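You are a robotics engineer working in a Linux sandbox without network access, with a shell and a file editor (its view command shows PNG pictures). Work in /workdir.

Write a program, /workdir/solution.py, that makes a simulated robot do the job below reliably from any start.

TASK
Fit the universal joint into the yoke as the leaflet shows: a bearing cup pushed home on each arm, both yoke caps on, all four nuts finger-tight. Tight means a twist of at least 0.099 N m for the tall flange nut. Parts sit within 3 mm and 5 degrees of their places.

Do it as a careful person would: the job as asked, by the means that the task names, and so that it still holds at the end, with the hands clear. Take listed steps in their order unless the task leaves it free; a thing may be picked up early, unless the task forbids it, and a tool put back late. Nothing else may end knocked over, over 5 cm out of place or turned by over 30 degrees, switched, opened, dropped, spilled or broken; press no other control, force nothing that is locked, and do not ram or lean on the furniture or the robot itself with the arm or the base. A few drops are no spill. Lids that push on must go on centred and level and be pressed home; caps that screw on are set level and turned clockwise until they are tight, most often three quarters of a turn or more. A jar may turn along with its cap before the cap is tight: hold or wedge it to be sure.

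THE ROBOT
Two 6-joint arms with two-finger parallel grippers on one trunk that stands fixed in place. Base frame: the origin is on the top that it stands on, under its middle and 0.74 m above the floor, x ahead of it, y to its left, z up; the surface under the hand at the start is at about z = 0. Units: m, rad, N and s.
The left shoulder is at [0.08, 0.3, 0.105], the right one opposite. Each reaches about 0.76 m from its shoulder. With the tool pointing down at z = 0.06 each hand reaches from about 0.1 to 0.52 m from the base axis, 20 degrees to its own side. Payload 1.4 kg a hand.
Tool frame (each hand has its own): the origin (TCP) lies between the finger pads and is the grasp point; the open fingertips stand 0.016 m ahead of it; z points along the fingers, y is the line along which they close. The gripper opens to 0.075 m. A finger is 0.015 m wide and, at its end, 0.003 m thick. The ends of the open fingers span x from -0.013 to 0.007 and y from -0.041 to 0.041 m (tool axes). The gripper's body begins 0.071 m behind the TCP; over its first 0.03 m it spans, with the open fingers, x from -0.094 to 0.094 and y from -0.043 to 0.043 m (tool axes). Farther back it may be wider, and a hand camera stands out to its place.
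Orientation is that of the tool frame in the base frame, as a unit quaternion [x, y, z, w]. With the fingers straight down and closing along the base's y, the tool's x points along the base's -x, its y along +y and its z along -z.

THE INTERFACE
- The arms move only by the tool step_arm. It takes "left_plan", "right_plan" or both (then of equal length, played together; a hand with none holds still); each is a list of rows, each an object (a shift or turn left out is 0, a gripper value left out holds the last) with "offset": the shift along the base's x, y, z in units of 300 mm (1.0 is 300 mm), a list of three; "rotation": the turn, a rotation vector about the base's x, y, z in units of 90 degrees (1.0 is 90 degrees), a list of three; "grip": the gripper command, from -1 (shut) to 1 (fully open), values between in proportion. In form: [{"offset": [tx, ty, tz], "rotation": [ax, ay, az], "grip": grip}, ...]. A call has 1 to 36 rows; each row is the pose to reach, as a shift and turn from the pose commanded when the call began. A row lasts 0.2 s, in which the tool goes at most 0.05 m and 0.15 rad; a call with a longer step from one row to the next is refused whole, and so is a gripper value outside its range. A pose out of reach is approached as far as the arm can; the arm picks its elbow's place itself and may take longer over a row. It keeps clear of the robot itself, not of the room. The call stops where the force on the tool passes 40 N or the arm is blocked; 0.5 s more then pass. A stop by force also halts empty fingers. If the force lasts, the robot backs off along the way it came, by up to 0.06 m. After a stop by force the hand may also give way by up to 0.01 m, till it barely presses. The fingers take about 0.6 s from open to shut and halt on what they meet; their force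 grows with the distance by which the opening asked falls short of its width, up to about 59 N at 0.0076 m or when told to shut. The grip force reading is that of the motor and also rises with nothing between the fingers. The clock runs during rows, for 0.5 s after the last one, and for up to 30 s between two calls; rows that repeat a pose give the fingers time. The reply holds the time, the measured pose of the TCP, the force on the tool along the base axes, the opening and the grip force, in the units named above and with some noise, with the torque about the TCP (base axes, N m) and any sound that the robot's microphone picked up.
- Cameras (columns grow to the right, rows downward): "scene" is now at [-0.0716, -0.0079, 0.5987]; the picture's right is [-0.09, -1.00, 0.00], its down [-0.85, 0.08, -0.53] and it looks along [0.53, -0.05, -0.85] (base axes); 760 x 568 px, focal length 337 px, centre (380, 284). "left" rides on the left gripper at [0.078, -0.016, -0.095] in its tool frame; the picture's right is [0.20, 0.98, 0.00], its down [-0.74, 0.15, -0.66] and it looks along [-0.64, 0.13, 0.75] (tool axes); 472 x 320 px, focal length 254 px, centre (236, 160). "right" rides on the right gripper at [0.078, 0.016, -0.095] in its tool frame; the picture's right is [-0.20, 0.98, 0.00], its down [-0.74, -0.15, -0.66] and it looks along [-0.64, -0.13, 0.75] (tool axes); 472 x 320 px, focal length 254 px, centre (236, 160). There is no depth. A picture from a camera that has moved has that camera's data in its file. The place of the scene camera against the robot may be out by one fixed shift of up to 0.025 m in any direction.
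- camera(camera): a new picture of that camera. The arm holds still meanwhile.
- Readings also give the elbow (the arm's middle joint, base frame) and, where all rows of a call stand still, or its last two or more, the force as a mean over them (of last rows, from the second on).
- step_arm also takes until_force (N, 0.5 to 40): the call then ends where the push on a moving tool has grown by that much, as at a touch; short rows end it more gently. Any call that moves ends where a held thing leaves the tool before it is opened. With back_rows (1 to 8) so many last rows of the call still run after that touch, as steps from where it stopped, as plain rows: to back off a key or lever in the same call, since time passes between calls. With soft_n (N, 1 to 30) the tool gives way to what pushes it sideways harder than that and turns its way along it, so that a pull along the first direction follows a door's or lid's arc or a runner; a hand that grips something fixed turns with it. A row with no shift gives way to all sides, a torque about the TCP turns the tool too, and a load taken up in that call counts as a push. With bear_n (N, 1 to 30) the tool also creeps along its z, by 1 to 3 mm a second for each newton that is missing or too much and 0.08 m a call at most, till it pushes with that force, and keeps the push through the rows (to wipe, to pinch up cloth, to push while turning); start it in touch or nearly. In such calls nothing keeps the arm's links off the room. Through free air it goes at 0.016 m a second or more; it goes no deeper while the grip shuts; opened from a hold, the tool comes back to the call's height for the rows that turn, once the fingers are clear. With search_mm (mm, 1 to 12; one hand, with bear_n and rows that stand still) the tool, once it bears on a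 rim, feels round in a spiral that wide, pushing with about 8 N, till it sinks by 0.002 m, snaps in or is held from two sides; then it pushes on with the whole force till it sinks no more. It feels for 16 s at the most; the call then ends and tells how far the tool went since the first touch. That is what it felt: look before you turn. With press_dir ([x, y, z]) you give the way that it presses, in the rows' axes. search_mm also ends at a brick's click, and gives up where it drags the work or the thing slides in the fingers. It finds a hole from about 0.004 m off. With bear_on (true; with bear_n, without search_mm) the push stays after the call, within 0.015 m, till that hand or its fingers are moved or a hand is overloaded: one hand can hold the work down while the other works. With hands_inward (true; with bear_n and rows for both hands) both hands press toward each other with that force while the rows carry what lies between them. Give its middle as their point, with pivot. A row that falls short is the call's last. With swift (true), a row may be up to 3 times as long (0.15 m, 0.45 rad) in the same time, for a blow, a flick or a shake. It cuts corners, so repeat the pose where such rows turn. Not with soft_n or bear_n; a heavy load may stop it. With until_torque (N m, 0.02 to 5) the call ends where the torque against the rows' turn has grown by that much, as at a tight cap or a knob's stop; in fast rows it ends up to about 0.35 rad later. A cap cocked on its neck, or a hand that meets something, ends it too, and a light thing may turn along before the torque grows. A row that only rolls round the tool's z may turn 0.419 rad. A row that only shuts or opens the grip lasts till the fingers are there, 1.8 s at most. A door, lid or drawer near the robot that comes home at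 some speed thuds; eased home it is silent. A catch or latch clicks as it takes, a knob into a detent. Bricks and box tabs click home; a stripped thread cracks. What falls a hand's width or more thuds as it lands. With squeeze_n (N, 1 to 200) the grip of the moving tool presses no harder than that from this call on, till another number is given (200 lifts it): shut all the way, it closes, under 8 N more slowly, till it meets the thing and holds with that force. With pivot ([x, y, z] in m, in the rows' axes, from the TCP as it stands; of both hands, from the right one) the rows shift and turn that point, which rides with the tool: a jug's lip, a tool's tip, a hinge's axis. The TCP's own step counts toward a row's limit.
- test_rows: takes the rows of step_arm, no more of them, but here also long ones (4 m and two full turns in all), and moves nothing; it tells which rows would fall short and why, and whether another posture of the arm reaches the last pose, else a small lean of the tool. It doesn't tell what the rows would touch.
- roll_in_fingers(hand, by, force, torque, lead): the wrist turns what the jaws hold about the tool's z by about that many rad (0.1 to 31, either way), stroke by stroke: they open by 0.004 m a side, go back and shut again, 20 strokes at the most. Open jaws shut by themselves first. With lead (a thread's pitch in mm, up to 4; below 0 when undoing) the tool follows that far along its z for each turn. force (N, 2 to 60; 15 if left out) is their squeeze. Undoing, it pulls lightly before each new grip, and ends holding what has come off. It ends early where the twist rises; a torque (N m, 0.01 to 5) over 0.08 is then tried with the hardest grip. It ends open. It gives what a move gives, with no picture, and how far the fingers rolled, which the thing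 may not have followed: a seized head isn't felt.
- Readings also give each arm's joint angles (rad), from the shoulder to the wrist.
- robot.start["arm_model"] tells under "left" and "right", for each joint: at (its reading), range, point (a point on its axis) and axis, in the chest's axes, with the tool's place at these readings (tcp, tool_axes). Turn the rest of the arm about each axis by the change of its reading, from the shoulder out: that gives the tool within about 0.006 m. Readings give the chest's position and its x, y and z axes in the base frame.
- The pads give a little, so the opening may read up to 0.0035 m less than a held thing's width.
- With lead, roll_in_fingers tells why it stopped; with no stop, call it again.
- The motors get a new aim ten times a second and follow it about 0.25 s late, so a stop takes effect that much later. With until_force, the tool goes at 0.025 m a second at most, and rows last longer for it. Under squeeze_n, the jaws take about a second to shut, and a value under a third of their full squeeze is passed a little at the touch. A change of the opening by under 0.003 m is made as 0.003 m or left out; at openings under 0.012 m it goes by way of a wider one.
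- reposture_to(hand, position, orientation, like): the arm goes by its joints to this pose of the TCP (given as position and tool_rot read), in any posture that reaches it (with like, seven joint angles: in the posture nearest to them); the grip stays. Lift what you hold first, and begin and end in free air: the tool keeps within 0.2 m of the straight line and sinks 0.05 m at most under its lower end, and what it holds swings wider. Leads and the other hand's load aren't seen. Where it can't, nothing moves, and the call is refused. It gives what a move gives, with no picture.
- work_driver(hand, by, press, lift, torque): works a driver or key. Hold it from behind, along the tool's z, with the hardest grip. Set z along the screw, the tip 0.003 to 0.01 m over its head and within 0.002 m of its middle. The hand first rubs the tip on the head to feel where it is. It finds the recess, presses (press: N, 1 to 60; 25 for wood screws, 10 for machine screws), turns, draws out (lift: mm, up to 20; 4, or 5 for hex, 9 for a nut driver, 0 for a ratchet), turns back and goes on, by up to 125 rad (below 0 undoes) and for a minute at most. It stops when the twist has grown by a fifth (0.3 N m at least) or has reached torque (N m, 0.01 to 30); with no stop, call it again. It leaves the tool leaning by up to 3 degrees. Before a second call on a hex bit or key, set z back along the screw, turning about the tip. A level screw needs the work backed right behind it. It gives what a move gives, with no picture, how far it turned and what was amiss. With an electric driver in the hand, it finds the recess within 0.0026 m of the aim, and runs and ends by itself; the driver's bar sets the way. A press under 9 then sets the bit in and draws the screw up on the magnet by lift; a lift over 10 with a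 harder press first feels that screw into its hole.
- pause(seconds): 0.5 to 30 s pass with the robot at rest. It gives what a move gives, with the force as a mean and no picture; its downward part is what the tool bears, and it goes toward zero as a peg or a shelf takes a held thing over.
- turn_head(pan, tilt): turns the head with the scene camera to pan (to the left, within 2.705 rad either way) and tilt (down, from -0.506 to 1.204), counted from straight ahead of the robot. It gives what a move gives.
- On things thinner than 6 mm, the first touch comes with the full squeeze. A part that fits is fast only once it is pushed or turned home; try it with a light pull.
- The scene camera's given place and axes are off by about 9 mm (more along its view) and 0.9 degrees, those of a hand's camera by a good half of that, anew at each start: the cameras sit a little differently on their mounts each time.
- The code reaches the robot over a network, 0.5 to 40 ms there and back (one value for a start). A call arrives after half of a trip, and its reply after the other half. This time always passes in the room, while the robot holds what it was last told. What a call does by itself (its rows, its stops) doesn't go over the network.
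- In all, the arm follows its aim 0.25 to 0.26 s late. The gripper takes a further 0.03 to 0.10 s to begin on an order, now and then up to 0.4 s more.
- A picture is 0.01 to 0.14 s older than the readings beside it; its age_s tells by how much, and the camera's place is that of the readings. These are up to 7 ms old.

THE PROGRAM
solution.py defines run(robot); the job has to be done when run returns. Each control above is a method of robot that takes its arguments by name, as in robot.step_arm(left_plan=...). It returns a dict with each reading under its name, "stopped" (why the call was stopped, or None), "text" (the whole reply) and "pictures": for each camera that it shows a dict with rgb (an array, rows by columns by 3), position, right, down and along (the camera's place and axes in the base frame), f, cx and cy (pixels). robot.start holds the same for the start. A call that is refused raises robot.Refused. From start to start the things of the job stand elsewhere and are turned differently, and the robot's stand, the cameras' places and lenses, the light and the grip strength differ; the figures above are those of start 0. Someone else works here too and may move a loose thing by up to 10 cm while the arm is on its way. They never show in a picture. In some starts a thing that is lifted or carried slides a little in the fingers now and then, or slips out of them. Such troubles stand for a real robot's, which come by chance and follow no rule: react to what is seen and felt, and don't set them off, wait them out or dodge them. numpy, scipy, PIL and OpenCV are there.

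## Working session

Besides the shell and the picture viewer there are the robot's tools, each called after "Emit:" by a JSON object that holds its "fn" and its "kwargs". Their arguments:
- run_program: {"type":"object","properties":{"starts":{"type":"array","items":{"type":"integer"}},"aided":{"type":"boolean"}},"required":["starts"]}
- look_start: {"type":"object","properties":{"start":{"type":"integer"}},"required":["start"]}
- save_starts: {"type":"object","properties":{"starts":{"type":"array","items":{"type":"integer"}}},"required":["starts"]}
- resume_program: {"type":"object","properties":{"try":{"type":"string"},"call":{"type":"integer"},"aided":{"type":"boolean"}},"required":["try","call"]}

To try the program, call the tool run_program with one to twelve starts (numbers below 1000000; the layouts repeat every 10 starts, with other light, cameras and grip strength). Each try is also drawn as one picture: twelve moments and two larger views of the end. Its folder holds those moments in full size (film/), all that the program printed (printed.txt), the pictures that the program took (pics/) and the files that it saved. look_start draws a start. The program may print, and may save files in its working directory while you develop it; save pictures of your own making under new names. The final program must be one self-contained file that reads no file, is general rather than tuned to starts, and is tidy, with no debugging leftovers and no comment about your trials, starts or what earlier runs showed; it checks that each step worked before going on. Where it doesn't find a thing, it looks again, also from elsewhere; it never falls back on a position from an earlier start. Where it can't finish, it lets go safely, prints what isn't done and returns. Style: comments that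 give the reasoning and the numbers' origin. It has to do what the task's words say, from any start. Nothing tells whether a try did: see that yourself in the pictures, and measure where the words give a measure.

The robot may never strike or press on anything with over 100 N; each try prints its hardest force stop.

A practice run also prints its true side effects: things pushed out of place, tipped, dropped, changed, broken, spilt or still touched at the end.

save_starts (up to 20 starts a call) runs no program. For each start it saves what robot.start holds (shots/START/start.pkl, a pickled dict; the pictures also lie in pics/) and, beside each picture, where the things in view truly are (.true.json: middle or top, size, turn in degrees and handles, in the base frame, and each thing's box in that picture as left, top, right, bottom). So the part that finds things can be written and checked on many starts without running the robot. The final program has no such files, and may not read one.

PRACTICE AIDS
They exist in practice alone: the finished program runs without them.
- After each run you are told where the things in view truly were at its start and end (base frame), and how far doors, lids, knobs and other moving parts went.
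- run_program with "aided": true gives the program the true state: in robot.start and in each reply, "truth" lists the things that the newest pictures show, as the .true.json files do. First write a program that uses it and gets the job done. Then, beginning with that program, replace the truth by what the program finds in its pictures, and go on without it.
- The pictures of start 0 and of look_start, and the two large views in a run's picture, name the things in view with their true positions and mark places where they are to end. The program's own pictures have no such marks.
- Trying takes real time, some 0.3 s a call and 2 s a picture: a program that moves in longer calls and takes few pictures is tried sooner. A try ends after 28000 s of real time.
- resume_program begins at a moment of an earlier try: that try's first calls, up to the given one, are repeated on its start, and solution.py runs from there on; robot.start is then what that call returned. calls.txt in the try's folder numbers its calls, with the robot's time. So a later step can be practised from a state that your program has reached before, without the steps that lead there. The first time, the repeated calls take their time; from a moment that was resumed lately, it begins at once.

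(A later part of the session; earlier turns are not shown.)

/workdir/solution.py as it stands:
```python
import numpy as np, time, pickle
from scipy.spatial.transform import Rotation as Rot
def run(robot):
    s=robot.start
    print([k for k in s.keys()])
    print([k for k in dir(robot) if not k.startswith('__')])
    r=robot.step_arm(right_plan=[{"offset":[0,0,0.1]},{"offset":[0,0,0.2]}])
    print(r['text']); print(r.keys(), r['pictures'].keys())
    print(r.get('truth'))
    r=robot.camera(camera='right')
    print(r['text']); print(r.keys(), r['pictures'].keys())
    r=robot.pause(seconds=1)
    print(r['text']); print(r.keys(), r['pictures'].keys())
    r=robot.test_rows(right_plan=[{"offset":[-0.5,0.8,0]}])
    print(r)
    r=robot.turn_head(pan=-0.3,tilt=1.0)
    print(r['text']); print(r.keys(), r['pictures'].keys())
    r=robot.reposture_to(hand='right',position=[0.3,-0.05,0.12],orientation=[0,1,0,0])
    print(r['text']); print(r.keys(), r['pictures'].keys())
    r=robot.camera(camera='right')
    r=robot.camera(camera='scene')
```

Emit:
{"fn": "run_program", "kwargs": {"starts": [7], "aided": true}}

```text
start 7: the program ran to its end; ended at 5 s after 8 calls; force stops 0; side effects: none; picture: runs/003_start7/film.png
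truly, at the start (base frame, m): new joint spider middle [0.194, 0.236, 0.012], turned -70.0 degrees; bearing cup middle [0.224, -0.232, 0.022], turned -95.0 degrees; bearing cup middle [0.219, -0.288, 0.022], turned -95.0 degrees; bearing cup middle [0.215, -0.344, 0.022], turned -95.0 degrees; yoke cap middle [0.34, 0.368, 0.01], turned 77.0 degrees; yoke cap middle [0.427, 0.235, 0.01], turned -127.0 degrees; tall flange nut middle [0.303, -0.163, 0.007], turned -79.0 degrees; tall flange nut middle [0.096, 0.001, 0.007], turned -111.0 degrees; tall flange nut middle [0.281, -0.237, 0.007], turned 125.0 degrees; tall flange nut middle [0.158, -0.233, 0.015], turned 87.0 degrees; universal joint leaflet middle [0.58, -0.128, 0.133], turned -99.0 degrees; joint parts board middle [0.185, -0.314, 0.008], turned -95.0 degrees; scrap tray middle [0.275, -0.51, 0.015], turned -90.0 degrees; brown float middle [0.325, -0.64, 0.01], turned -90.0 degrees; new float middle [0.235, -0.64, 0.01], turned -90.0 degrees
truly, at the end (base frame, m): new joint spider middle [0.194, 0.236, 0.012], turned -70.0 degrees; bearing cup middle [0.224, -0.232, 0.022], turned -95.0 degrees; bearing cup middle [0.219, -0.288, 0.022], turned -95.0 degrees; yoke cap middle [0.34, 0.368, 0.01], turned 77.0 degrees; yoke cap middle [0.427, 0.235, 0.01], turned -127.0 degrees; tall flange nut middle [0.303, -0.163, 0.007], turned -79.0 degrees; tall flange nut middle [0.096, 0.001, 0.007], turned -111.0 degrees; tall flange nut middle [0.281, -0.237, 0.007], turned 125.0 degrees; tall flange nut middle [0.158, -0.233, 0.015], turned 87.0 degrees; universal joint leaflet middle [0.58, -0.128, 0.133], turned -99.0 degrees; joint parts board middle [0.185, -0.314, 0.008], turned -95.0 degrees
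, 'foot_top_z': [0.0, 0.02]}, {'name': 'new float', 'centre': [0.235, -0.64, 0.01], 'size': [0.04, 0.04, 0.02], 'yaw': -90.0, 'tilt': 0, 'foot_top_z': [0.0, 0.02]}], 'pictures': {}}
t: 3.5
left_position: [0.3983, 0.2974, 0.1318]
left_tool_rot: [-0.002, 1.0, -0.003, 0.001]
left_ft_force: [0.0, -0.1, 0.8]
left_torque: [0.04, -0.04, 0.04]
left_grip_width: 0.075
left_gripper_force: 0.1
left_joint angles: [0.003, 0.435, 0.0, 1.267, 1.438, 1.564, 0.007]
left_elbow: [0.1912, 0.299, 0.345]
right_position: [0.3988, -0.2976, 0.1551]
right_tool_rot: [0.003, 1.0, 0.003, 0.005]
right_ft_force: [-3.9, -0.3, -1.7]
right_torque: [0.02, 0.0, -0.04]
right_grip_width: 0.075
right_gripper_force: 0.0
right_joint angles: [0.003, 0.445, 0.0, 1.155, 1.531, 1.566, 0.009]
right_elbow: [0.1939, -0.3, 0.3429]
chest position: [0.0, -0.0002, 0.1049]
chest axes: [[1.0, 0.0, 0.0], [0.0, 1.0, 0.0], [0.0, 0.0, 1.0]]
head pan, tilt: [-0.298, 1.002]
dict_keys(['stopped', 'text', 't', 'left_position', 'left_tool_rot', 'left_ft_force', 'left_torque', 'left_grip_width', 'left_gripper_force', 'left_joint angles', 'left_elbow', 'right_position', 'right_tool_rot', 'right_ft_force', 'right_torque', 'right_grip_width', 'right_gripper_force', 'right_joint angles', 'right_elbow', 'chest position', 'chest axes', 'head pan, tilt', 'truth', 'pictures']) dict_keys([])
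t: 4.8
left_position: [0.3982, 0.2976, 0.1318]
left_tool_rot: [-0.002, 1.0, -0.003, 0.001]
left_ft_force: [0.5, 0.2, 0.8]
left_torque: [0.01, 0.01, -0.01]
left_grip_width: 0.075
left_gripper_force: 0.1
left_joint angles: [0.003, 0.435, 0.0, 1.267, 1.438, 1.564, 0.007]
left_elbow: [0.1912, 0.299, 0.345]
right_position: [0.3001, -0.0495, 0.1193]
right_tool_rot: [-0.002, 1.0, 0.003, -0.003]
right_ft_force: [5.0, 3.8, 2.0]
right_torque: [0.01, 0.07, 0.08]
right_grip_width: 0.075
right_gripper_force: 0.1
right_joint angles: [0.719, 0.417, 0.0, 1.342, 1.382, 1.564, 0.717]
right_elbow: [0.1551, -0.2159, 0.346]
chest position: [0.0, -0.0002, 0.1049]
chest axes: [[1.0, 0.0, 0.0], [0.0, 1.0, 0.0], [0.0, 0.0, 1.0]]
head pan, tilt: [-0.298, 1.002]
dict_keys(['stopped', 'text', 't', 'left_position', 'left_tool_rot', 'left_ft_force', 'left_torque', 'left_grip_width', 'left_gripper_force', 'left_joint angles', 'left_elbow', 'right_position', 'right_tool_rot', 'right_ft_force', 'right_torque', 'right_grip_width', 'right_gripper_force', 'right_joint angles', 'right_elbow', 'chest position', 'chest axes', 'head pan, tilt', 'truth', 'pictures']) dict_keys([])
```

```bash
cd /workdir/runs/003_start7; ls -R . | head -50; cat calls.txt; cut -c1-400 printed.txt | grep -v '^left\|^chest' | head -80
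```

```text
.:
calls.txt
film
film.png
pics
printed.txt
solution.py

./film:
00_0s.png
01_0s.png
02_0s.png
03_5s.png
04_5s.png
05_5s.png
06_5s.png
07_5s.png
08_5s.png
09_5s.png
10_5s.png
11_5s.png

./pics:
000_left.json
000_left.png
000_right.json
000_right.png
000_scene.json
000_scene.png
002_right.json
002_right.png
007_right.json
007_right.png
008_scene.json
008_scene.png
1 0.7 s step_arm
2 0.8 s camera
3 2.3 s pause
4 2.4 s test_rows
5 3.5 s turn_head
6 4.8 s reposture_to
7 4.8 s camera
8 4.8 s camera
['stopped', 'text', 't', 'left_position', 'left_tool_rot', 'left_ft_force', 'left_torque', 'left_grip_width', 'left_gripper_force', 'left_joint angles', 'left_elbow', 'right_position', 'right_tool_rot', 'right_ft_force', 'right_torque', 'right_grip_width', 'right_gripper_force', 'right_joint angles', 'right_elbow', 'chest position', 'chest axes', 'head pan, tilt', 'truth', 'pictures', 'arm_model']
['Refused', '_answer', '_n', 'start']
t: 0.7
right_position: [0.3986, -0.2976, 0.155]
right_tool_rot: [0.003, 1.0, 0.003, 0.004]
right_ft_force: [-7.0, 0.5, -3.2]
right_torque: [0.0, -0.06, -0.02]
right_grip_width: 0.075
right_gripper_force: 0.2
right_joint angles: [0.003, 0.445, 0.0, 1.157, 1.531, 1.566, 0.009]
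right_elbow: [0.1939, -0.3, 0.3429]
right hand out of reach, approached as far as the arm can: row 1 (row 1: joint 4 at its end (1 is at the shoulder); short by 0.006 m and 0.0 rad)
right joints allow a turn about the tool's z of: [2.094, -2.094]
head pan, tilt: [-0.073, 1.072]
dict_keys(['stopped', 'text', 't', 'left_position', 'left_tool_rot', 'left_ft_force', 'left_torque', 'left_grip_width', 'left_gripper_force', 'left_joint angles', 'left_elbow', 'right_position', 'right_tool_rot', 'right_ft_force', 'right_torque', 'right_grip_width', 'right_gripper_force', 'right_joint angles', 'right_elbow', 'right hand out of reach, approached as far as the arm can', "right joint
[{'name': 'new joint spider', 'centre': [0.194, 0.236, 0.012], 'size': [0.077, 0.077, 0.024], 'yaw': -70.0, 'tilt': 0, 'foot_top_z': [0.0, 0.024]}, {'name': 'bearing cup', 'centre': [0.224, -0.232, 0.022], 'size': [0.027, 0.027, 0.017], 'yaw': -95.0, 'tilt': 90, 'foot_top_z': [0.008, 0.035]}, {'name': 'bearing cup', 'centre': [0.219, -0.288, 0.022], 'size': [0.027, 0.027, 0.017], 'yaw': -95.0, 'ti
taken
dict_keys(['stopped', 'text', 'taken', 'truth', 'pictures']) dict_keys(['right'])
t: 2.3
right_position: [0.3988, -0.2976, 0.1551]
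right_tool_rot: [0.003, 1.0, 0.003, 0.005]
right_ft_force: [-4.2, 0.5, -2.4]
right_mean force: [-5.12, 0.35, -2.25]
right_torque: [0.01, -0.02, 0.0]
right_grip_width: 0.075
right_gripper_force: 0.0
right_joint angles: [0.003, 0.445, 0.0, 1.155, 1.531, 1.566, 0.009]
right_elbow: [0.1939, -0.3, 0.3429]
head pan, tilt: [-0.073, 1.072]
dict_keys(['stopped', 'text', 't', 'left_position', 'left_tool_rot', 'left_ft_force', 'left_mean force', 'left_torque', 'left_grip_width', 'left_gripper_force', 'left_joint angles', 'left_elbow', 'right_position', 'right_tool_rot', 'right_ft_force', 'right_mean force', 'right_torque', 'right_grip_width', 'right_gripper_force', 'right_joint angles', 'right_elbow', 'chest position', 'chest axes', 'h
{'stopped': None, 'text': 'every row is in reach', 'every row is in reach': '', 'truth': [{'name': 'new joint spider', 'centre': [0.194, 0.236, 0.012], 'size': [0.077, 0.077, 0.024], 'yaw': -70.0, 'tilt': 0, 'foot_top_z': [0.0, 0.024]}, {'name': 'bearing cup', 'centre': [0.224, -0.232, 0.022], 'size': [0.027, 0.027, 0.017], 'yaw': -95.0, 'tilt': 90, 'foot_top_z': [0.008, 0.035]}, {'name': 'bearing
t: 3.5
right_position: [0.3988, -0.2976, 0.1551]
right_tool_rot: [0.003, 1.0, 0.003, 0.005]
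right_ft_force: [-3.9, -0.3, -1.7]
right_torque: [0.02, 0.0, -0.04]
right_grip_width: 0.075
right_gripper_force: 0.0
right_joint angles: [0.003, 0.445, 0.0, 1.155, 1.531, 1.566, 0.009]
right_elbow: [0.1939, -0.3, 0.3429]
head pan, tilt: [-0.298, 1.002]
dict_keys(['stopped', 'text', 't', 'left_position', 'left_tool_rot', 'left_ft_force', 'left_torque', 'left_grip_width', 'left_gripper_force', 'left_joint angles', 'left_elbow', 'right_position', 'right_tool_rot', 'right_ft_force', 'right_torque', 'right_grip_width', 'right_gripper_force', 'right_joint angles', 'right_elbow', 'chest position', 'chest axes', 'head pan, tilt', 'truth', 'pictures']) d
t: 4.8
right_position: [0.3001, -0.0495, 0.1193]
right_tool_rot: [-0.002, 1.0, 0.003, -0.003]
right_ft_force: [5.0, 3.8, 2.0]
right_torque: [0.01, 0.07, 0.08]
right_grip_width: 0.075
right_gripper_force: 0.1
right_joint angles: [0.719, 0.417, 0.0, 1.342, 1.382, 1.564, 0.717]
right_elbow: [0.1551, -0.2159, 0.346]
head pan, tilt: [-0.298, 1.002]
dict_keys(['stopped', 'text', 't', 'left_position', 'left_tool_rot', 'left_ft_force', 'left_torque', 'left_grip_width', 'left_gripper_force', 'left_joint angles', 'left_elbow', 'right_position', 'right_tool_rot', 'right_ft_force', 'right_torque', 'right_grip_width', 'right_gripper_force', 'right_joint angles', 'right_elbow', 'chest position', 'chest axes', 'head pan, tilt', 'truth', 'pictures']) d
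```

View /workdir/runs/003_start7/film.png

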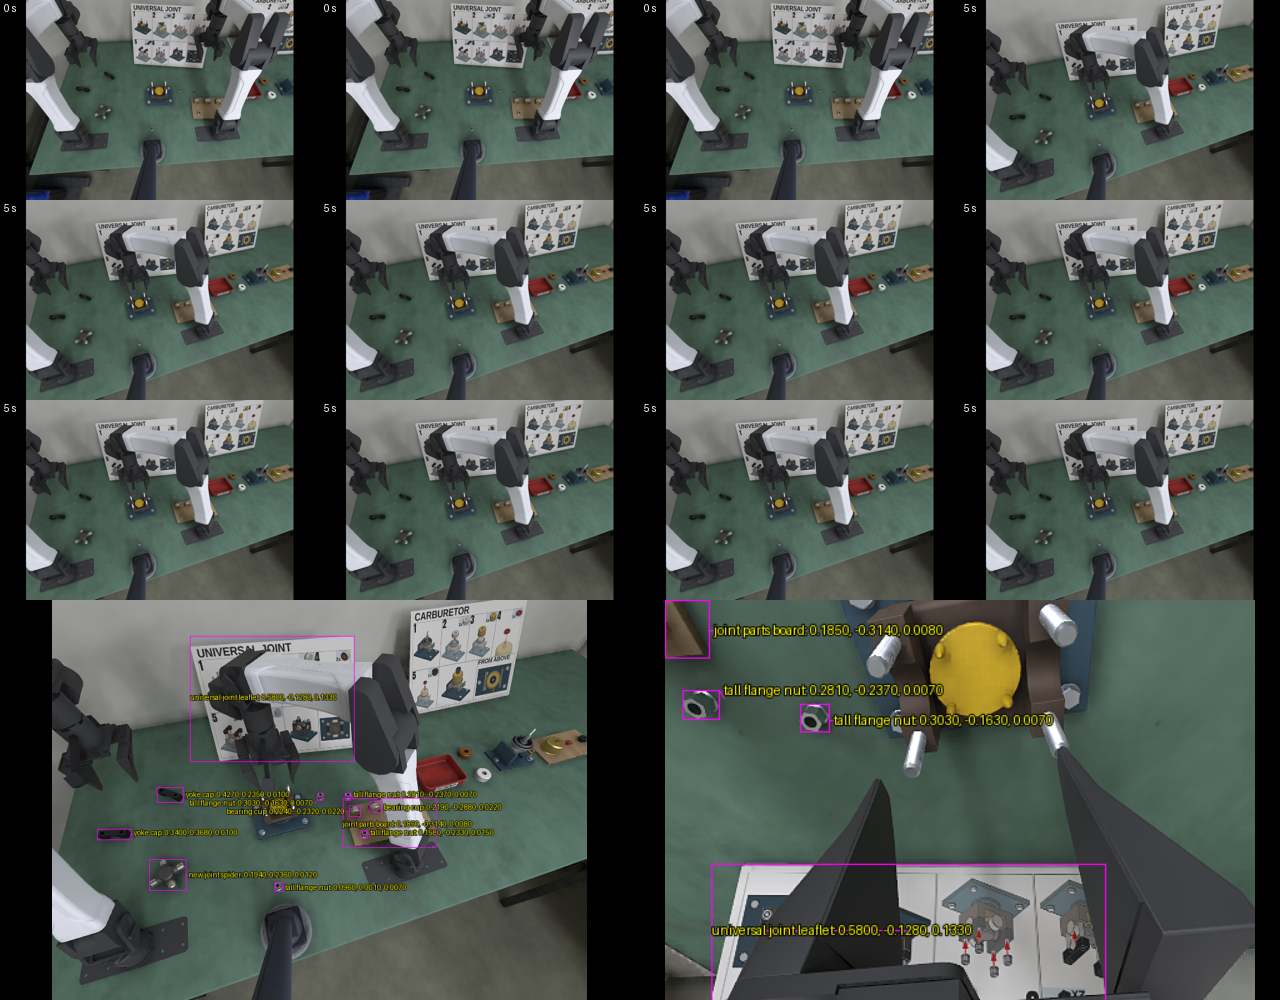

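```bash
cd /workdir; mkdir -p src; cat > src/xlib.py <<'E'
import numpy as np, pickle, time
from scipy.spatial.transform import Rotation as Rot
def rv(v): return Rot.from_rotvec(np.asarray(v,float)).as_matrix()
def tov(R): return Rot.from_matrix(R).as_rotvec()
def T_(R,p):
    T=np.eye(4);T[:3,:3]=R;T[:3,3]=p;return T
def inv(T):
    return T_(T[:3,:3].T,-T[:3,:3].T@T[:3,3])
def down(yaw=0.,pitch=0.,roll=0.):
    # yaw: direction in which the camera looks (tool -x); pitch>0: fingers lean away from the camera
    return rv([0,0,yaw])@rv([0,-pitch,0])@rv([roll,0,0])@np.diag([-1.,1,-1])
class Kin:
    def __init__(s,m,chest):
        k=[0,1,3,4,5,6]
        s.at=np.array(m['at'])[k];s.rng=np.array(m['range'])[k]
        s.pt=np.array(m['point'])[k]+chest;s.ax=np.array(m['axis'])[k];s.ax/=np.linalg.norm(s.ax,axis=1)[:,None]
        u,_,v=np.linalg.svd(np.array(m['tool_axes']).T)
        s.T0=T_(u@v,np.array(m['tcp'])+chest)
    def fk(s,q,jac=False):
        T=np.eye(4);P=[];A=[]
        for i in range(6):
            P.append(T[:3,:3]@s.pt[i]+T[:3,3]);A.append(T[:3,:3]@s.ax[i])
            R=rv(s.ax[i]*(q[i]-s.at[i]));T=T@T_(R,s.pt[i]-R@s.pt[i])
        T=T@s.T0
        if not jac:return T
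        P=np.array(P);A=np.array(A)
        return T,np.vstack([np.cross(A,T[:3,3]-P).T,A.T]),P
    def ik(s,T,q):
        q=np.array(q,float)
        for _ in range(60):
            F,J,_=s.fk(q,True)
            e=np.r_[T[:3,3]-F[:3,3],tov(T[:3,:3]@F[:3,:3].T)]
            if np.abs(e).max()<1e-5:break
            d=np.linalg.solve(J.T@J+1e-5*np.eye(6),J.T@e);q+=d*min(1,0.4/np.abs(d).max())
        return q,np.abs(e).max(),np.minimum(q-s.rng[:,0],s.rng[:,1]-q).min()
class X:
    def __init__(s,robot):
        s.r=robot;s.st=dict(robot.start);s.log=[]
        try:s.kin={h:Kin(robot.start['arm_model'][h],np.array(robot.start['chest position'])) for h in('left','right')}
        except KeyError:pass
    def call(s,name,**k):
        r=getattr(s.r,name)(**k);s.st.update(r);s.last=r;return r
    def pose(s,h):return T_(Rot.from_quat(s.st[h+'_tool_rot']).as_matrix(),s.st[h+'_position'])
    def q(s,h):return np.array(s.st[h+'_joint angles'])[[0,1,3,4,5,6]]
    def rel(s,h,d=(0,0,0),w=(0,0,0),grip=None,v=0.04,n=None,hold=0,**k):
        d=np.array(d,float);w=np.array(w,float)
        n=n or int(max(1,np.ceil(np.linalg.norm(d)/v),np.ceil(np.linalg.norm(w)/0.14)))
        rows=[{'offset':list(d*i/n/0.3),'rotation':list(w*i/n/(np.pi/2))} for i in list(range(1,n+1))+[n]*hold]
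        if grip is not None:
            for r in rows:r['grip']=grip
        return s.call('step_arm',**{h+'_plan':rows},**k)
    def to(s,h,p,R,**k):
        T=s.pose(h)
        return s.rel(h,np.array(p)-T[:3,3],tov(R@T[:3,:3].T),**k)
    def show(s,h,tag=''):
        T=s.pose(h);st=s.last
        extra=[l for l in st['text'].split('\n') if not l.startswith(('left_','right_','chest','head','t:','left joints','right joints'))]
        print(tag,'t',s.st['t'],'p',s.st[h+'_position'],'rv',np.round(np.degrees(tov(T[:3,:3]@np.diag([-1.,1,-1]))),1),'F',s.st[h+'_ft_force'],'M',s.st[h+'_torque'],'w',s.st[h+'_grip_width'],s.st[h+'_gripper_force'],st['stopped'],extra)
    def pic(s,c,tag=''):
        r=s.call('camera',camera=c);p=r['pictures'][c]
        s.log.append(dict(cam=c,tag=tag,pic=p,truth=r.get('truth'),st={k:v for k,v in s.st.items() if k not in('pictures','text','truth','arm_model')}))
        return p
    def save(s):pickle.dump(s.log,open('log.pkl','wb'))
E
python3 - <<'E'
import sys;sys.path.insert(0,'src')
from xlib import *
s=pickle.load(open('shots/7/start.pkl','rb'))
K=Kin(s['arm_model']['right'],np.array(s['chest position']))
q0=K.at.copy()
print(K.fk(np.array([0.719,0.417,1.342,1.382,1.564,0.717])))
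T,J,P=K.fk(np.array([0,0,np.pi/2,np.pi/2,np.pi/2,0]),True);print(T.round(4),P.round(4),J[3:].T.round(3))
print('max z for tool down, by r')
for yaw in (0,90):
  for r in np.arange(0.06,0.62,0.04):
    ok=[]
    for z in np.arange(0,0.3,0.005):
        q,e,m=K.ik(T_(down(np.radians(yaw)),[0.06+r,-0.3,z]),q0)
        if e<1e-4 and m>0:ok.append(z)
    print(yaw,round(r,2),(round(min(ok),3),round(max(ok),3)) if ok else None)
p=s['pictures']['scene']
def ray(p,u,v,z):
    d=p['along']+p['right']*(u-p['cx'])/p['f']+p['down']*(v-p['cy'])/p['f'];return p['position']+d*(z-p['position'][2])/d[2]
print(ray(p,1139-760,826-568,0.05))
E
```

```text
[[-0.9999899  -0.00199833 -0.00402664  0.30043643]
 [-0.00202089  0.99998224  0.00560631 -0.04984484]
 [ 0.00401536  0.00561439 -0.99997618  0.11929279]
 [ 0.          0.          0.          1.        ]]
[[-1.000e+00 -0.000e+00  1.000e-04  2.810e-01]
 [-0.000e+00  1.000e+00  1.000e-04 -3.002e-01]
 [-1.000e-04  1.000e-04 -1.000e+00  1.886e-01]
 [ 0.000e+00  0.000e+00  0.000e+00  1.000e+00]] [[ 0.06   -0.3002  0.064 ]
 [ 0.08   -0.3002  0.1049]
 [ 0.08   -0.3002  0.369 ]
 [ 0.325  -0.3002  0.4289]
 [ 0.3644 -0.3002  0.355 ]
 [ 0.3249 -0.3002  0.3197]] [[ 0.  0.  1.]
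 [-0.  1.  0.]
 [-0.  1. -0.]
 [-0.  1. -0.]
 [-1. -0. -0.]
 [ 0.  0. -1.]]
max z for tool down, by r
0 0.06 (np.float64(0.0), np.float64(0.12))
0 0.1 (np.float64(0.0), np.float64(0.145))
0 0.14 (np.float64(0.0), np.float64(0.165))
0 0.18 (np.float64(0.0), np.float64(0.175))
0 0.22 (np.float64(0.0), np.float64(0.18))
0 0.26 (np.float64(0.0), np.float64(0.175))
0 0.3 (np.float64(0.0), np.float64(0.165))
0 0.34 (np.float64(0.0), np.float64(0.15))
0 0.38 (np.float64(0.0), np.float64(0.125))
0 0.42 (np.float64(0.0), np.float64(0.09))
0 0.46 (np.float64(0.0), np.float64(0.03))
0 0.5 None
0 0.54 None
0 0.58 None
0 0.62 None
90 0.06 (np.float64(0.0), np.float64(0.095))
90 0.1 (np.float64(0.0), np.float64(0.125))
90 0.14 (np.float64(0.0), np.float64(0.15))
90 0.18 (np.float64(0.0), np.float64(0.165))
90 0.22 (np.float64(0.0), np.float64(0.175))
90 0.26 (np.float64(0.0), np.float64(0.18))
90 0.3 (np.float64(0.0), np.float64(0.175))
90 0.34 (np.float64(0.0), np.float64(0.165))
90 0.38 (np.float64(0.0), np.float64(0.15))
90 0.42 (np.float64(0.0), np.float64(0.125))
90 0.46 (np.float64(0.0), np.float64(0.09))
90 0.5 (np.float64(0.0), np.float64(0.035))
90 0.54 None
90 0.58 None
90 0.62 None
[ 0.27107114 -0.02952369  0.05      ]
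```

```bash
cd /workdir; cat > tools/mk.sh <<'E'
#!/bin/bash
# mk.sh a.py b.py ... -> solution.py
cat "$@" > /workdir/solution.py; python3 -m py_compile /workdir/solution.py
E
chmod +x tools/mk.sh; cat > src/e1.py <<'E'
def run(robot):
    x=X(robot);h='right';K=x.kin[h]
    Y=np.array([0.271,-0.03,0.05])
    x.pic('scene')
    x.to(h,[0.29,-0.1,0.14],down(0.5))
    cam=np.array([0.078,0.016,-0.095]);al=np.array([-0.64,-0.13,0.75])
    def view(tg,yaw,pitch,dist,up,tag,roll=0):
        R=down(np.radians(yaw),np.radians(pitch),np.radians(roll))
        a=al+np.array([0.74,0.15,0.66])*np.tan(np.radians(up));a/=np.linalg.norm(a)
        p=tg-R@(cam+a*dist)
        q,e,m=K.ik(T_(R,p),x.q(h))
        if e>1e-4 or m<0.02: print('skip',tag,yaw,pitch,p,m);return
        if p[2]<0.118 and np.linalg.norm((p-Y)[:2])<0.1: print('low',tag,yaw,pitch,p);return
        x.to(h,p,R,hold=1);x.show(h,tag);x.pic(h,tag)
    for yaw in (-65,-35,-5,25,55,85,115,145,160):
        view(Y,yaw,0,0.18,18,'y')
    for yaw in (145,115,85,55,25,-5,-35,-65):
        view(Y,yaw,25,0.2,22,'y2')
    for yaw in (-5,40,85):
        view(Y,yaw,50,0.2,22,'y3')
    for yaw in (85,40,-5):
        view(Y,yaw,-15,0.19,10,'y4')
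    x.to(h,[0.29,-0.1,0.14],down(0.5))
    x.to(h,[0.29,-0.27,0.14],down(0.))
    C=np.array([0.219,-0.288,0.022])
    for yaw in (-80,-40,0,40,80,110):
        view(C,yaw,0,0.18,18,'c')
    for yaw in (100,60,0,-60,-100):
        view(C,yaw,0,0.14,22,'c2')
    x.to(h,[0.29,-0.2,0.1],down(0.))
    N=np.array([0.303,-0.163,0.007])
    for yaw in (-30,0,30):
        view(N,yaw,0,0.14,10,'n')
    x.to(h,[0.29,-0.27,0.14],down(0.))
    for g in (1,0.5,0,-0.3,-0.6,-1):
        x.rel(h,grip=g,hold=3);x.show(h,'g');x.pic(h,'g')
    x.rel(h,grip=1,hold=3)
    h='left';K=x.kin[h];cam[1]*=-1;al[1]*=-1
    S=np.array([0.194,0.236,0.012])
    x.to(h,[0.29,0.27,0.12],down(0.))
    for yaw in (40,0,-40,-80,-120):
        view(S,yaw,0,0.145,15,'s')
    x.to(h,[0.29,0.27,0.12],down(0.))
    S=np.array([0.34,0.368,0.01])
    for yaw,pt in ((-60,0),(-13,0),(30,0),(77,0),(-13,30)):
        view(S,yaw,pt,0.145,15,'k')
    x.save()
E
tools/mk.sh src/xlib.py src/e1.py
```

```text
(no output)
```

Emit:
{"fn": "run_program", "kwargs": {"starts": [7], "aided": true}}

```text
start 7: the program ran to its end; ended at 105 s after 105 calls; force stops 0; side effects: none; picture: runs/004_start7/film.png
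truly, at the start (base frame, m): new joint spider middle [0.194, 0.236, 0.012], turned -70.0 degrees; bearing cup middle [0.224, -0.232, 0.022], turned -95.0 degrees; bearing cup middle [0.219, -0.288, 0.022], turned -95.0 degrees; bearing cup middle [0.215, -0.344, 0.022], turned -95.0 degrees; yoke cap middle [0.34, 0.368, 0.01], turned 77.0 degrees; yoke cap middle [0.427, 0.235, 0.01], turned -127.0 degrees; tall flange nut middle [0.303, -0.163, 0.007], turned -79.0 degrees; tall flange nut middle [0.096, 0.001, 0.007], turned -111.0 degrees; tall flange nut middle [0.281, -0.237, 0.007], turned 125.0 degrees; tall flange nut middle [0.158, -0.233, 0.015], turned 87.0 degrees; universal joint leaflet middle [0.58, -0.128, 0.133], turned -99.0 degrees; joint parts board middle [0.185, -0.314, 0.008], turned -95.0 degrees; scrap tray middle [0.275, -0.51, 0.015], turned -90.0 degrees; brown float middle [0.325, -0.64, 0.01], turned -90.0 degrees; new float middle [0.235, -0.64, 0.01], turned -90.0 degrees
truly, at the end (base frame, m): new joint spider middle [0.194, 0.236, 0.012], turned -70.0 degrees; bearing cup middle [0.224, -0.232, 0.022], turned -95.0 degrees; bearing cup middle [0.219, -0.288, 0.022], turned -95.0 degrees; bearing cup middle [0.215, -0.344, 0.022], turned -95.0 degrees; bearing cup middle [0.21, -0.4, 0.022], turned -95.0 degrees; yoke cap middle [0.34, 0.368, 0.01], turned 77.0 degrees; yoke cap middle [0.427, 0.235, 0.01], turned -127.0 degrees; tall flange nut middle [0.303, -0.163, 0.007], turned -79.0 degrees; tall flange nut middle [0.096, 0.001, 0.007], turned -111.0 degrees; tall flange nut middle [0.281, -0.237, 0.007], turned 125.0 degrees; tall flange nut middle [0.158, -0.233, 0.015], turned 87.0 degrees; joint parts board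 middle [0.185, -0.314, 0.008], turned -95.0 degrees; scrap tray middle [0.275, -0.51, 0.015], turned -90.0 degrees; universal joint leaflet middle [0.58, -0.128, 0.133], turned -99.0 degrees

c2 t 56.8 p [0.2321, -0.3206, 0.06] rv [  0.   -0.7 -60.5] F [2.5, -0.6, -0.2] M [-0.02, -0.02, 0.02] w 0.075 0.1 None []
c2 t 58.5 p [0.2057, -0.3202, 0.0601] rv [  0.1   0.1 -99.8] F [1.5, -1.8, 0.7] M [0.01, -0.01, 0.04] w 0.075 0.0 None []
n t 63.2 p [0.3091, -0.1701, 0.0335] rv [ -0.2   0.2 -29.5] F [0.2, -0.6, 1.2] M [-0.01, 0.02, 0.05] w 0.075 0.0 None []
n t 64.8 p [0.3104, -0.1635, 0.0312] rv [ 0.   0.1 -0.2] F [-3.2, -1.5, -0.1] M [0.01, 0.02, -0.01] w 0.075 0.0 None []
n t 66.4 p [0.3103, -0.1603, 0.0316] rv [-0.1 -0.2 29.8] F [-1.7, -0.6, -0.8] M [0.02, -0.01, -0.04] w 0.075 0.0 None []
g t 69.1 p [0.29, -0.2715, 0.1396] rv [-0.1  0.3  0.5] F [2.0, 0.3, 0.1] M [-0.05, -0.03, 0.02] w 0.075 0.0 None []
g t 70.7 p [0.2899, -0.2709, 0.1397] rv [-0.1  0.3  0.6] F [2.4, 0.1, -0.1] M [0.0, -0.02, 0.01] w 0.056 0.1 None []
g t 72.3 p [0.2893, -0.2705, 0.1396] rv [-0.2  0.3  0.2] F [3.8, -0.8, 1.3] M [0.01, -0.05, 0.03] w 0.0381 0.1 None []
g t 73.9 p [0.2896, -0.271, 0.1397] rv [0.1 0.3 0.2] F [0.0, 1.3, -2.7] M [-0.01, -0.01, -0.02] w 0.0259 0.0 None []
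g t 75.4 p [0.2893, -0.2702, 0.1398] rv [0.1 0.3 0.3] F [1.5, -0.1, -0.1] M [0.0, -0.02, 0.03] w 0.015 0.0 None []
g t 77.0 p [0.2895, -0.2703, 0.1396] rv [0.1 0.3 0.3] F [0.5, 0.7, -0.1] M [0.0, -0.01, 0.01] w 0.0 46.4 None []
s t 81.9 p [0.2113, 0.2418, 0.0461] rv [ 0.2  0.1 40.1] F [2.5, 0.8, 1.1] M [0.01, 0.04, -0.05] w 0.075 0.0 None []
s t 83.9 p [0.2097, 0.2281, 0.0457] rv [0.1 0.  0.2] F [-3.2, 0.3, -2.1] M [0.0, 0.07, 0.07] w 0.075 0.0 None []
s t 85.8 p [0.2028, 0.2194, 0.0456] rv [ -0.1  -0.1 -39.8] F [0.8, 0.3, 0.4] M [0.02, -0.02, 0.02] w 0.075 0.3 None []
s t 87.8 p [0.1894, 0.2174, 0.0468] rv [ -0.2  -0.2 -80. ] F [2.6, -0.8, 0.5] M [-0.01, 0.03, 0.02] w 0.075 0.1 None []
s t 89.6 p [0.1792, 0.2249, 0.0461] rv [ 1.000e-01 -3.000e-01 -1.203e+02] F [1.8, -1.6, 0.6] M [-0.03, -0.03, -0.01] w 0.075 0.0 None []
k t 95.6 p [0.3416, 0.3485, 0.0454] rv [ -0.1   0.1 -59.5] F [-1.3, -1.3, 0.8] M [0.03, 0.02, -0.02] w 0.075 0.0 None []
k t 97.6 p [0.3554, 0.3567, 0.0431] rv [  0.   -0.2 -13.7] F [5.3, 0.6, 0.6] M [-0.01, 0.02, 0.0] w 0.075 0.0 None []
k t 99.6 p [0.3574, 0.3706, 0.0441] rv [-0.1  0.  30. ] F [-1.0, -0.2, 0.5] M [0.0, -0.01, -0.05] w 0.075 0.1 None []
k t 101.5 p [0.3515, 0.3816, 0.044] rv [ 0.1  0.4 76.9] F [4.5, 1.9, 1.1] M [-0.02, 0.0, -0.01] w 0.075 0.1 None []
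k t 104.7 p [0.3344, 0.3619, 0.0474] rv [ -3.5 -29.6 -12. ] F [2.0, 1.3, 1.0] M [0.0, 0.03, 0.06] w 0.075 0.0 None []
```

```bash
cd /workdir; ls runs/004_start7; grep -c . runs/004_start7/printed.txt; grep '^skip\|^low' runs/004_start7/printed.txt; cat > tools/sheet.py <<'E'
import sys,pickle,glob
import numpy as np,cv2
def sheet(ims,out,cols=3,s=1.0,labels=None):
    ims=[cv2.resize(i,None,fx=s,fy=s,interpolation=cv2.INTER_CUBIC if s>1 else cv2.INTER_AREA) for i in ims]
    h=max(i.shape[0] for i in ims);w=max(i.shape[1] for i in ims);rows=-(-len(ims)//cols)
    W=np.zeros((rows*h,cols*w,3),np.uint8)
    for k,i in enumerate(ims):
        i=i.copy()
        if labels is not None: cv2.putText(i,str(labels[k]),(3,14),0,0.5,(255,255,0),1)
        W[k//cols*h:k//cols*h+i.shape[0],k%cols*w:k%cols*w+i.shape[1]]=i
    cv2.imwrite(out,W[:,:,::-1])
if __name__=='__main__':
    L=pickle.load(open(sys.argv[1],'rb'));idx=eval(sys.argv[2]);
    crop=eval(sys.argv[6]) if len(sys.argv)>6 else None
    ims=[L[i]['pic']['rgb'] for i in idx]
    if crop: ims=[i[crop[1]:crop[3],crop[0]:crop[2]] for i in ims]
    sheet(ims,sys.argv[3],int(sys.argv[4]),float(sys.argv[5]),[f"{i} {L[i]['tag']}" for i in idx])
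E
python3 -c "
import pickle
L=pickle.load(open('runs/004_start7/log.pkl','rb'));print([(i,l['tag']) for i,l in enumerate(L)])"
python3 tools/sheet.py runs/004_start7/log.pkl 'range(1,13)' v/a.png 3 1
```

```text
calls.txt
film
film.png
log.pkl
pics
printed.txt
solution.py
53
skip y2 145 25 [ 0.29460076 -0.04276062  0.14153348] -0.01876926437362436
skip y2 -65 25 [ 0.25694145 -0.00714859  0.14153348] -0.22570364125886044
skip y4 85 -15 [ 0.26757392 -0.0293249   0.12021022] -0.14434395905323338
skip y4 40 -15 [ 0.26905476 -0.02710003  0.12021022] -0.21570241497360398
skip y4 -5 -15 [ 0.2716751  -0.02657392  0.12021022] -0.02991133761748843
[(0, ''), (1, 'y'), (2, 'y'), (3, 'y'), (4, 'y'), (5, 'y'), (6, 'y'), (7, 'y'), (8, 'y'), (9, 'y'), (10, 'y2'), (11, 'y2'), (12, 'y2'), (13, 'y2'), (14, 'y2'), (15, 'y2'), (16, 'y3'), (17, 'y3'), (18, 'y3'), (19, 'c'), (20, 'c'), (21, 'c'), (22, 'c'), (23, 'c'), (24, 'c'), (25, 'c2'), (26, 'c2'), (27, 'c2'), (28, 'c2'), (29, 'c2'), (30, 'n'), (31, 'n'), (32, 'n'), (33, 'g'), (34, 'g'), (35, 'g'), (36, 'g'), (37, 'g'), (38, 'g'), (39, 's'), (40, 's'), (41, 's'), (42, 's'), (43, 's'), (44, 'k'), (45, 'k'), (46, 'k'), (47, 'k'), (48, 'k')]
```

View /workdir/v/a.png

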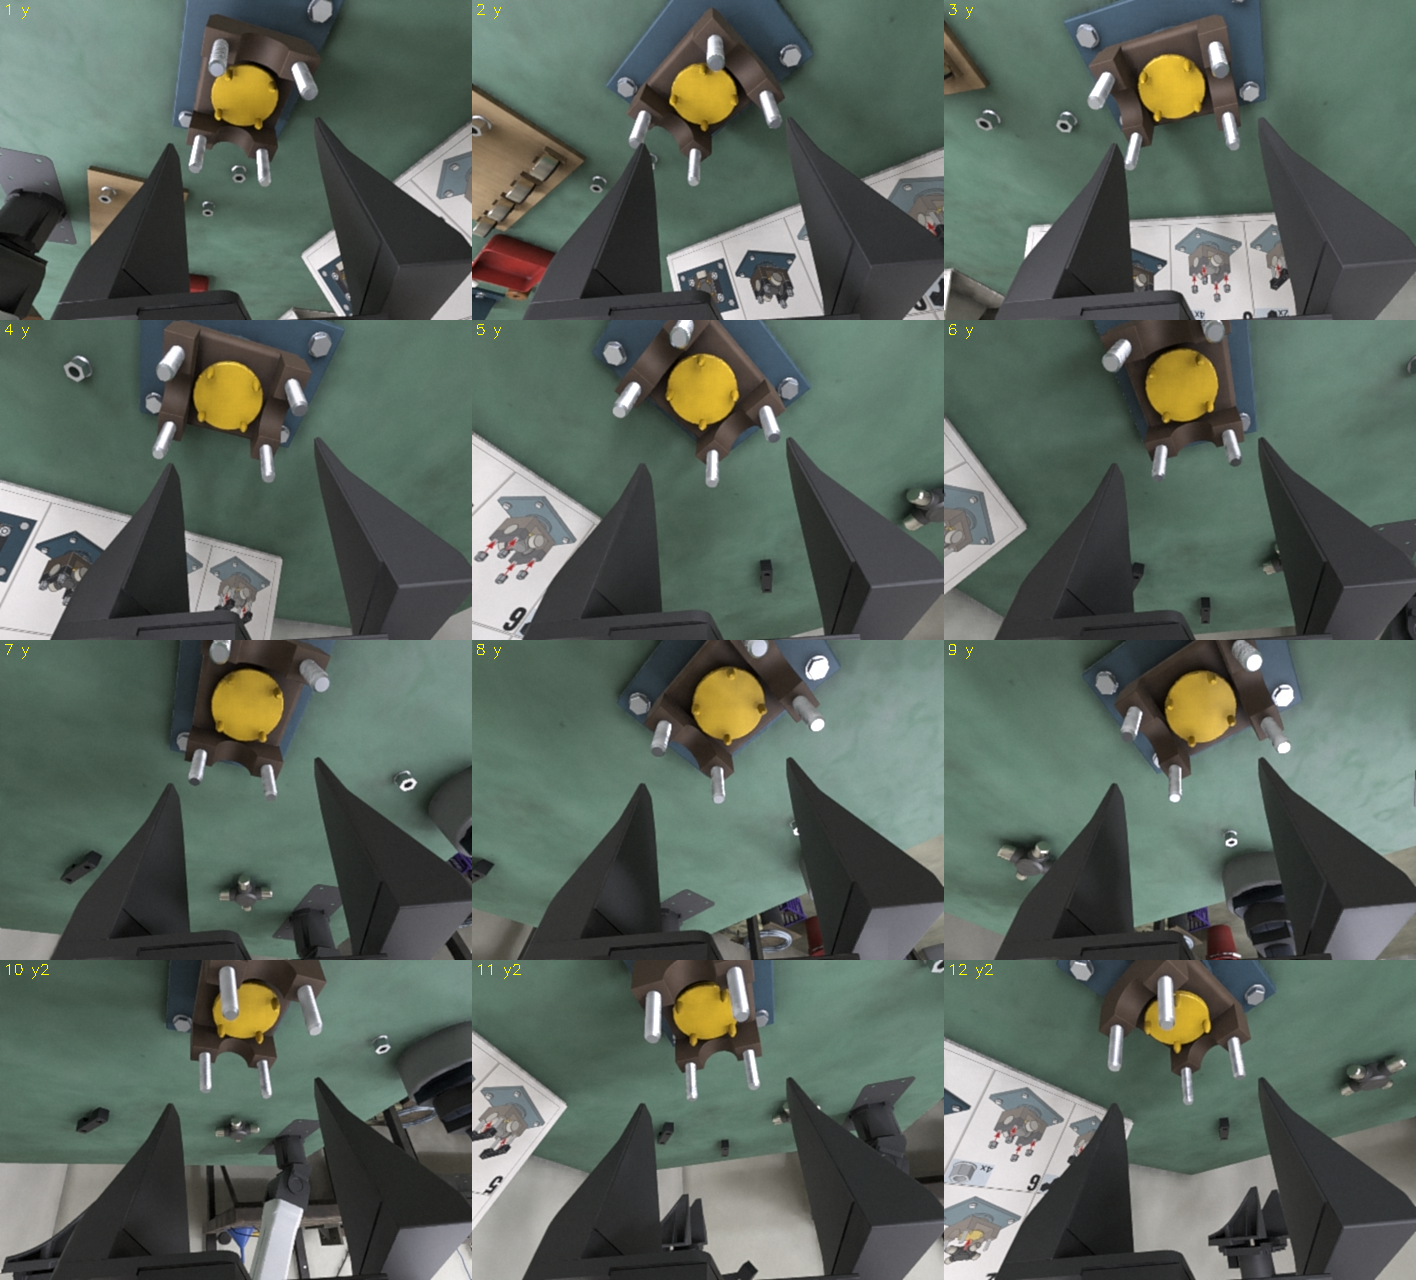

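```bash
cd /workdir; python3 tools/sheet.py runs/004_start7/log.pkl '[1,3,14,16,17,18]' v/a.png 2 3 '(120,0,360,170)'; python3 tools/sheet.py runs/004_start7/log.pkl '[19,21,23,25,27,28,29,31,38]' v/b.png 3 2 '(110,0,360,200)';python3 tools/sheet.py runs/004_start7/log.pkl '[39,40,42,44,45,46,47,48,36]' v/c.png 3 2 '(110,0,360,200)'
```

```text
(no output)
```

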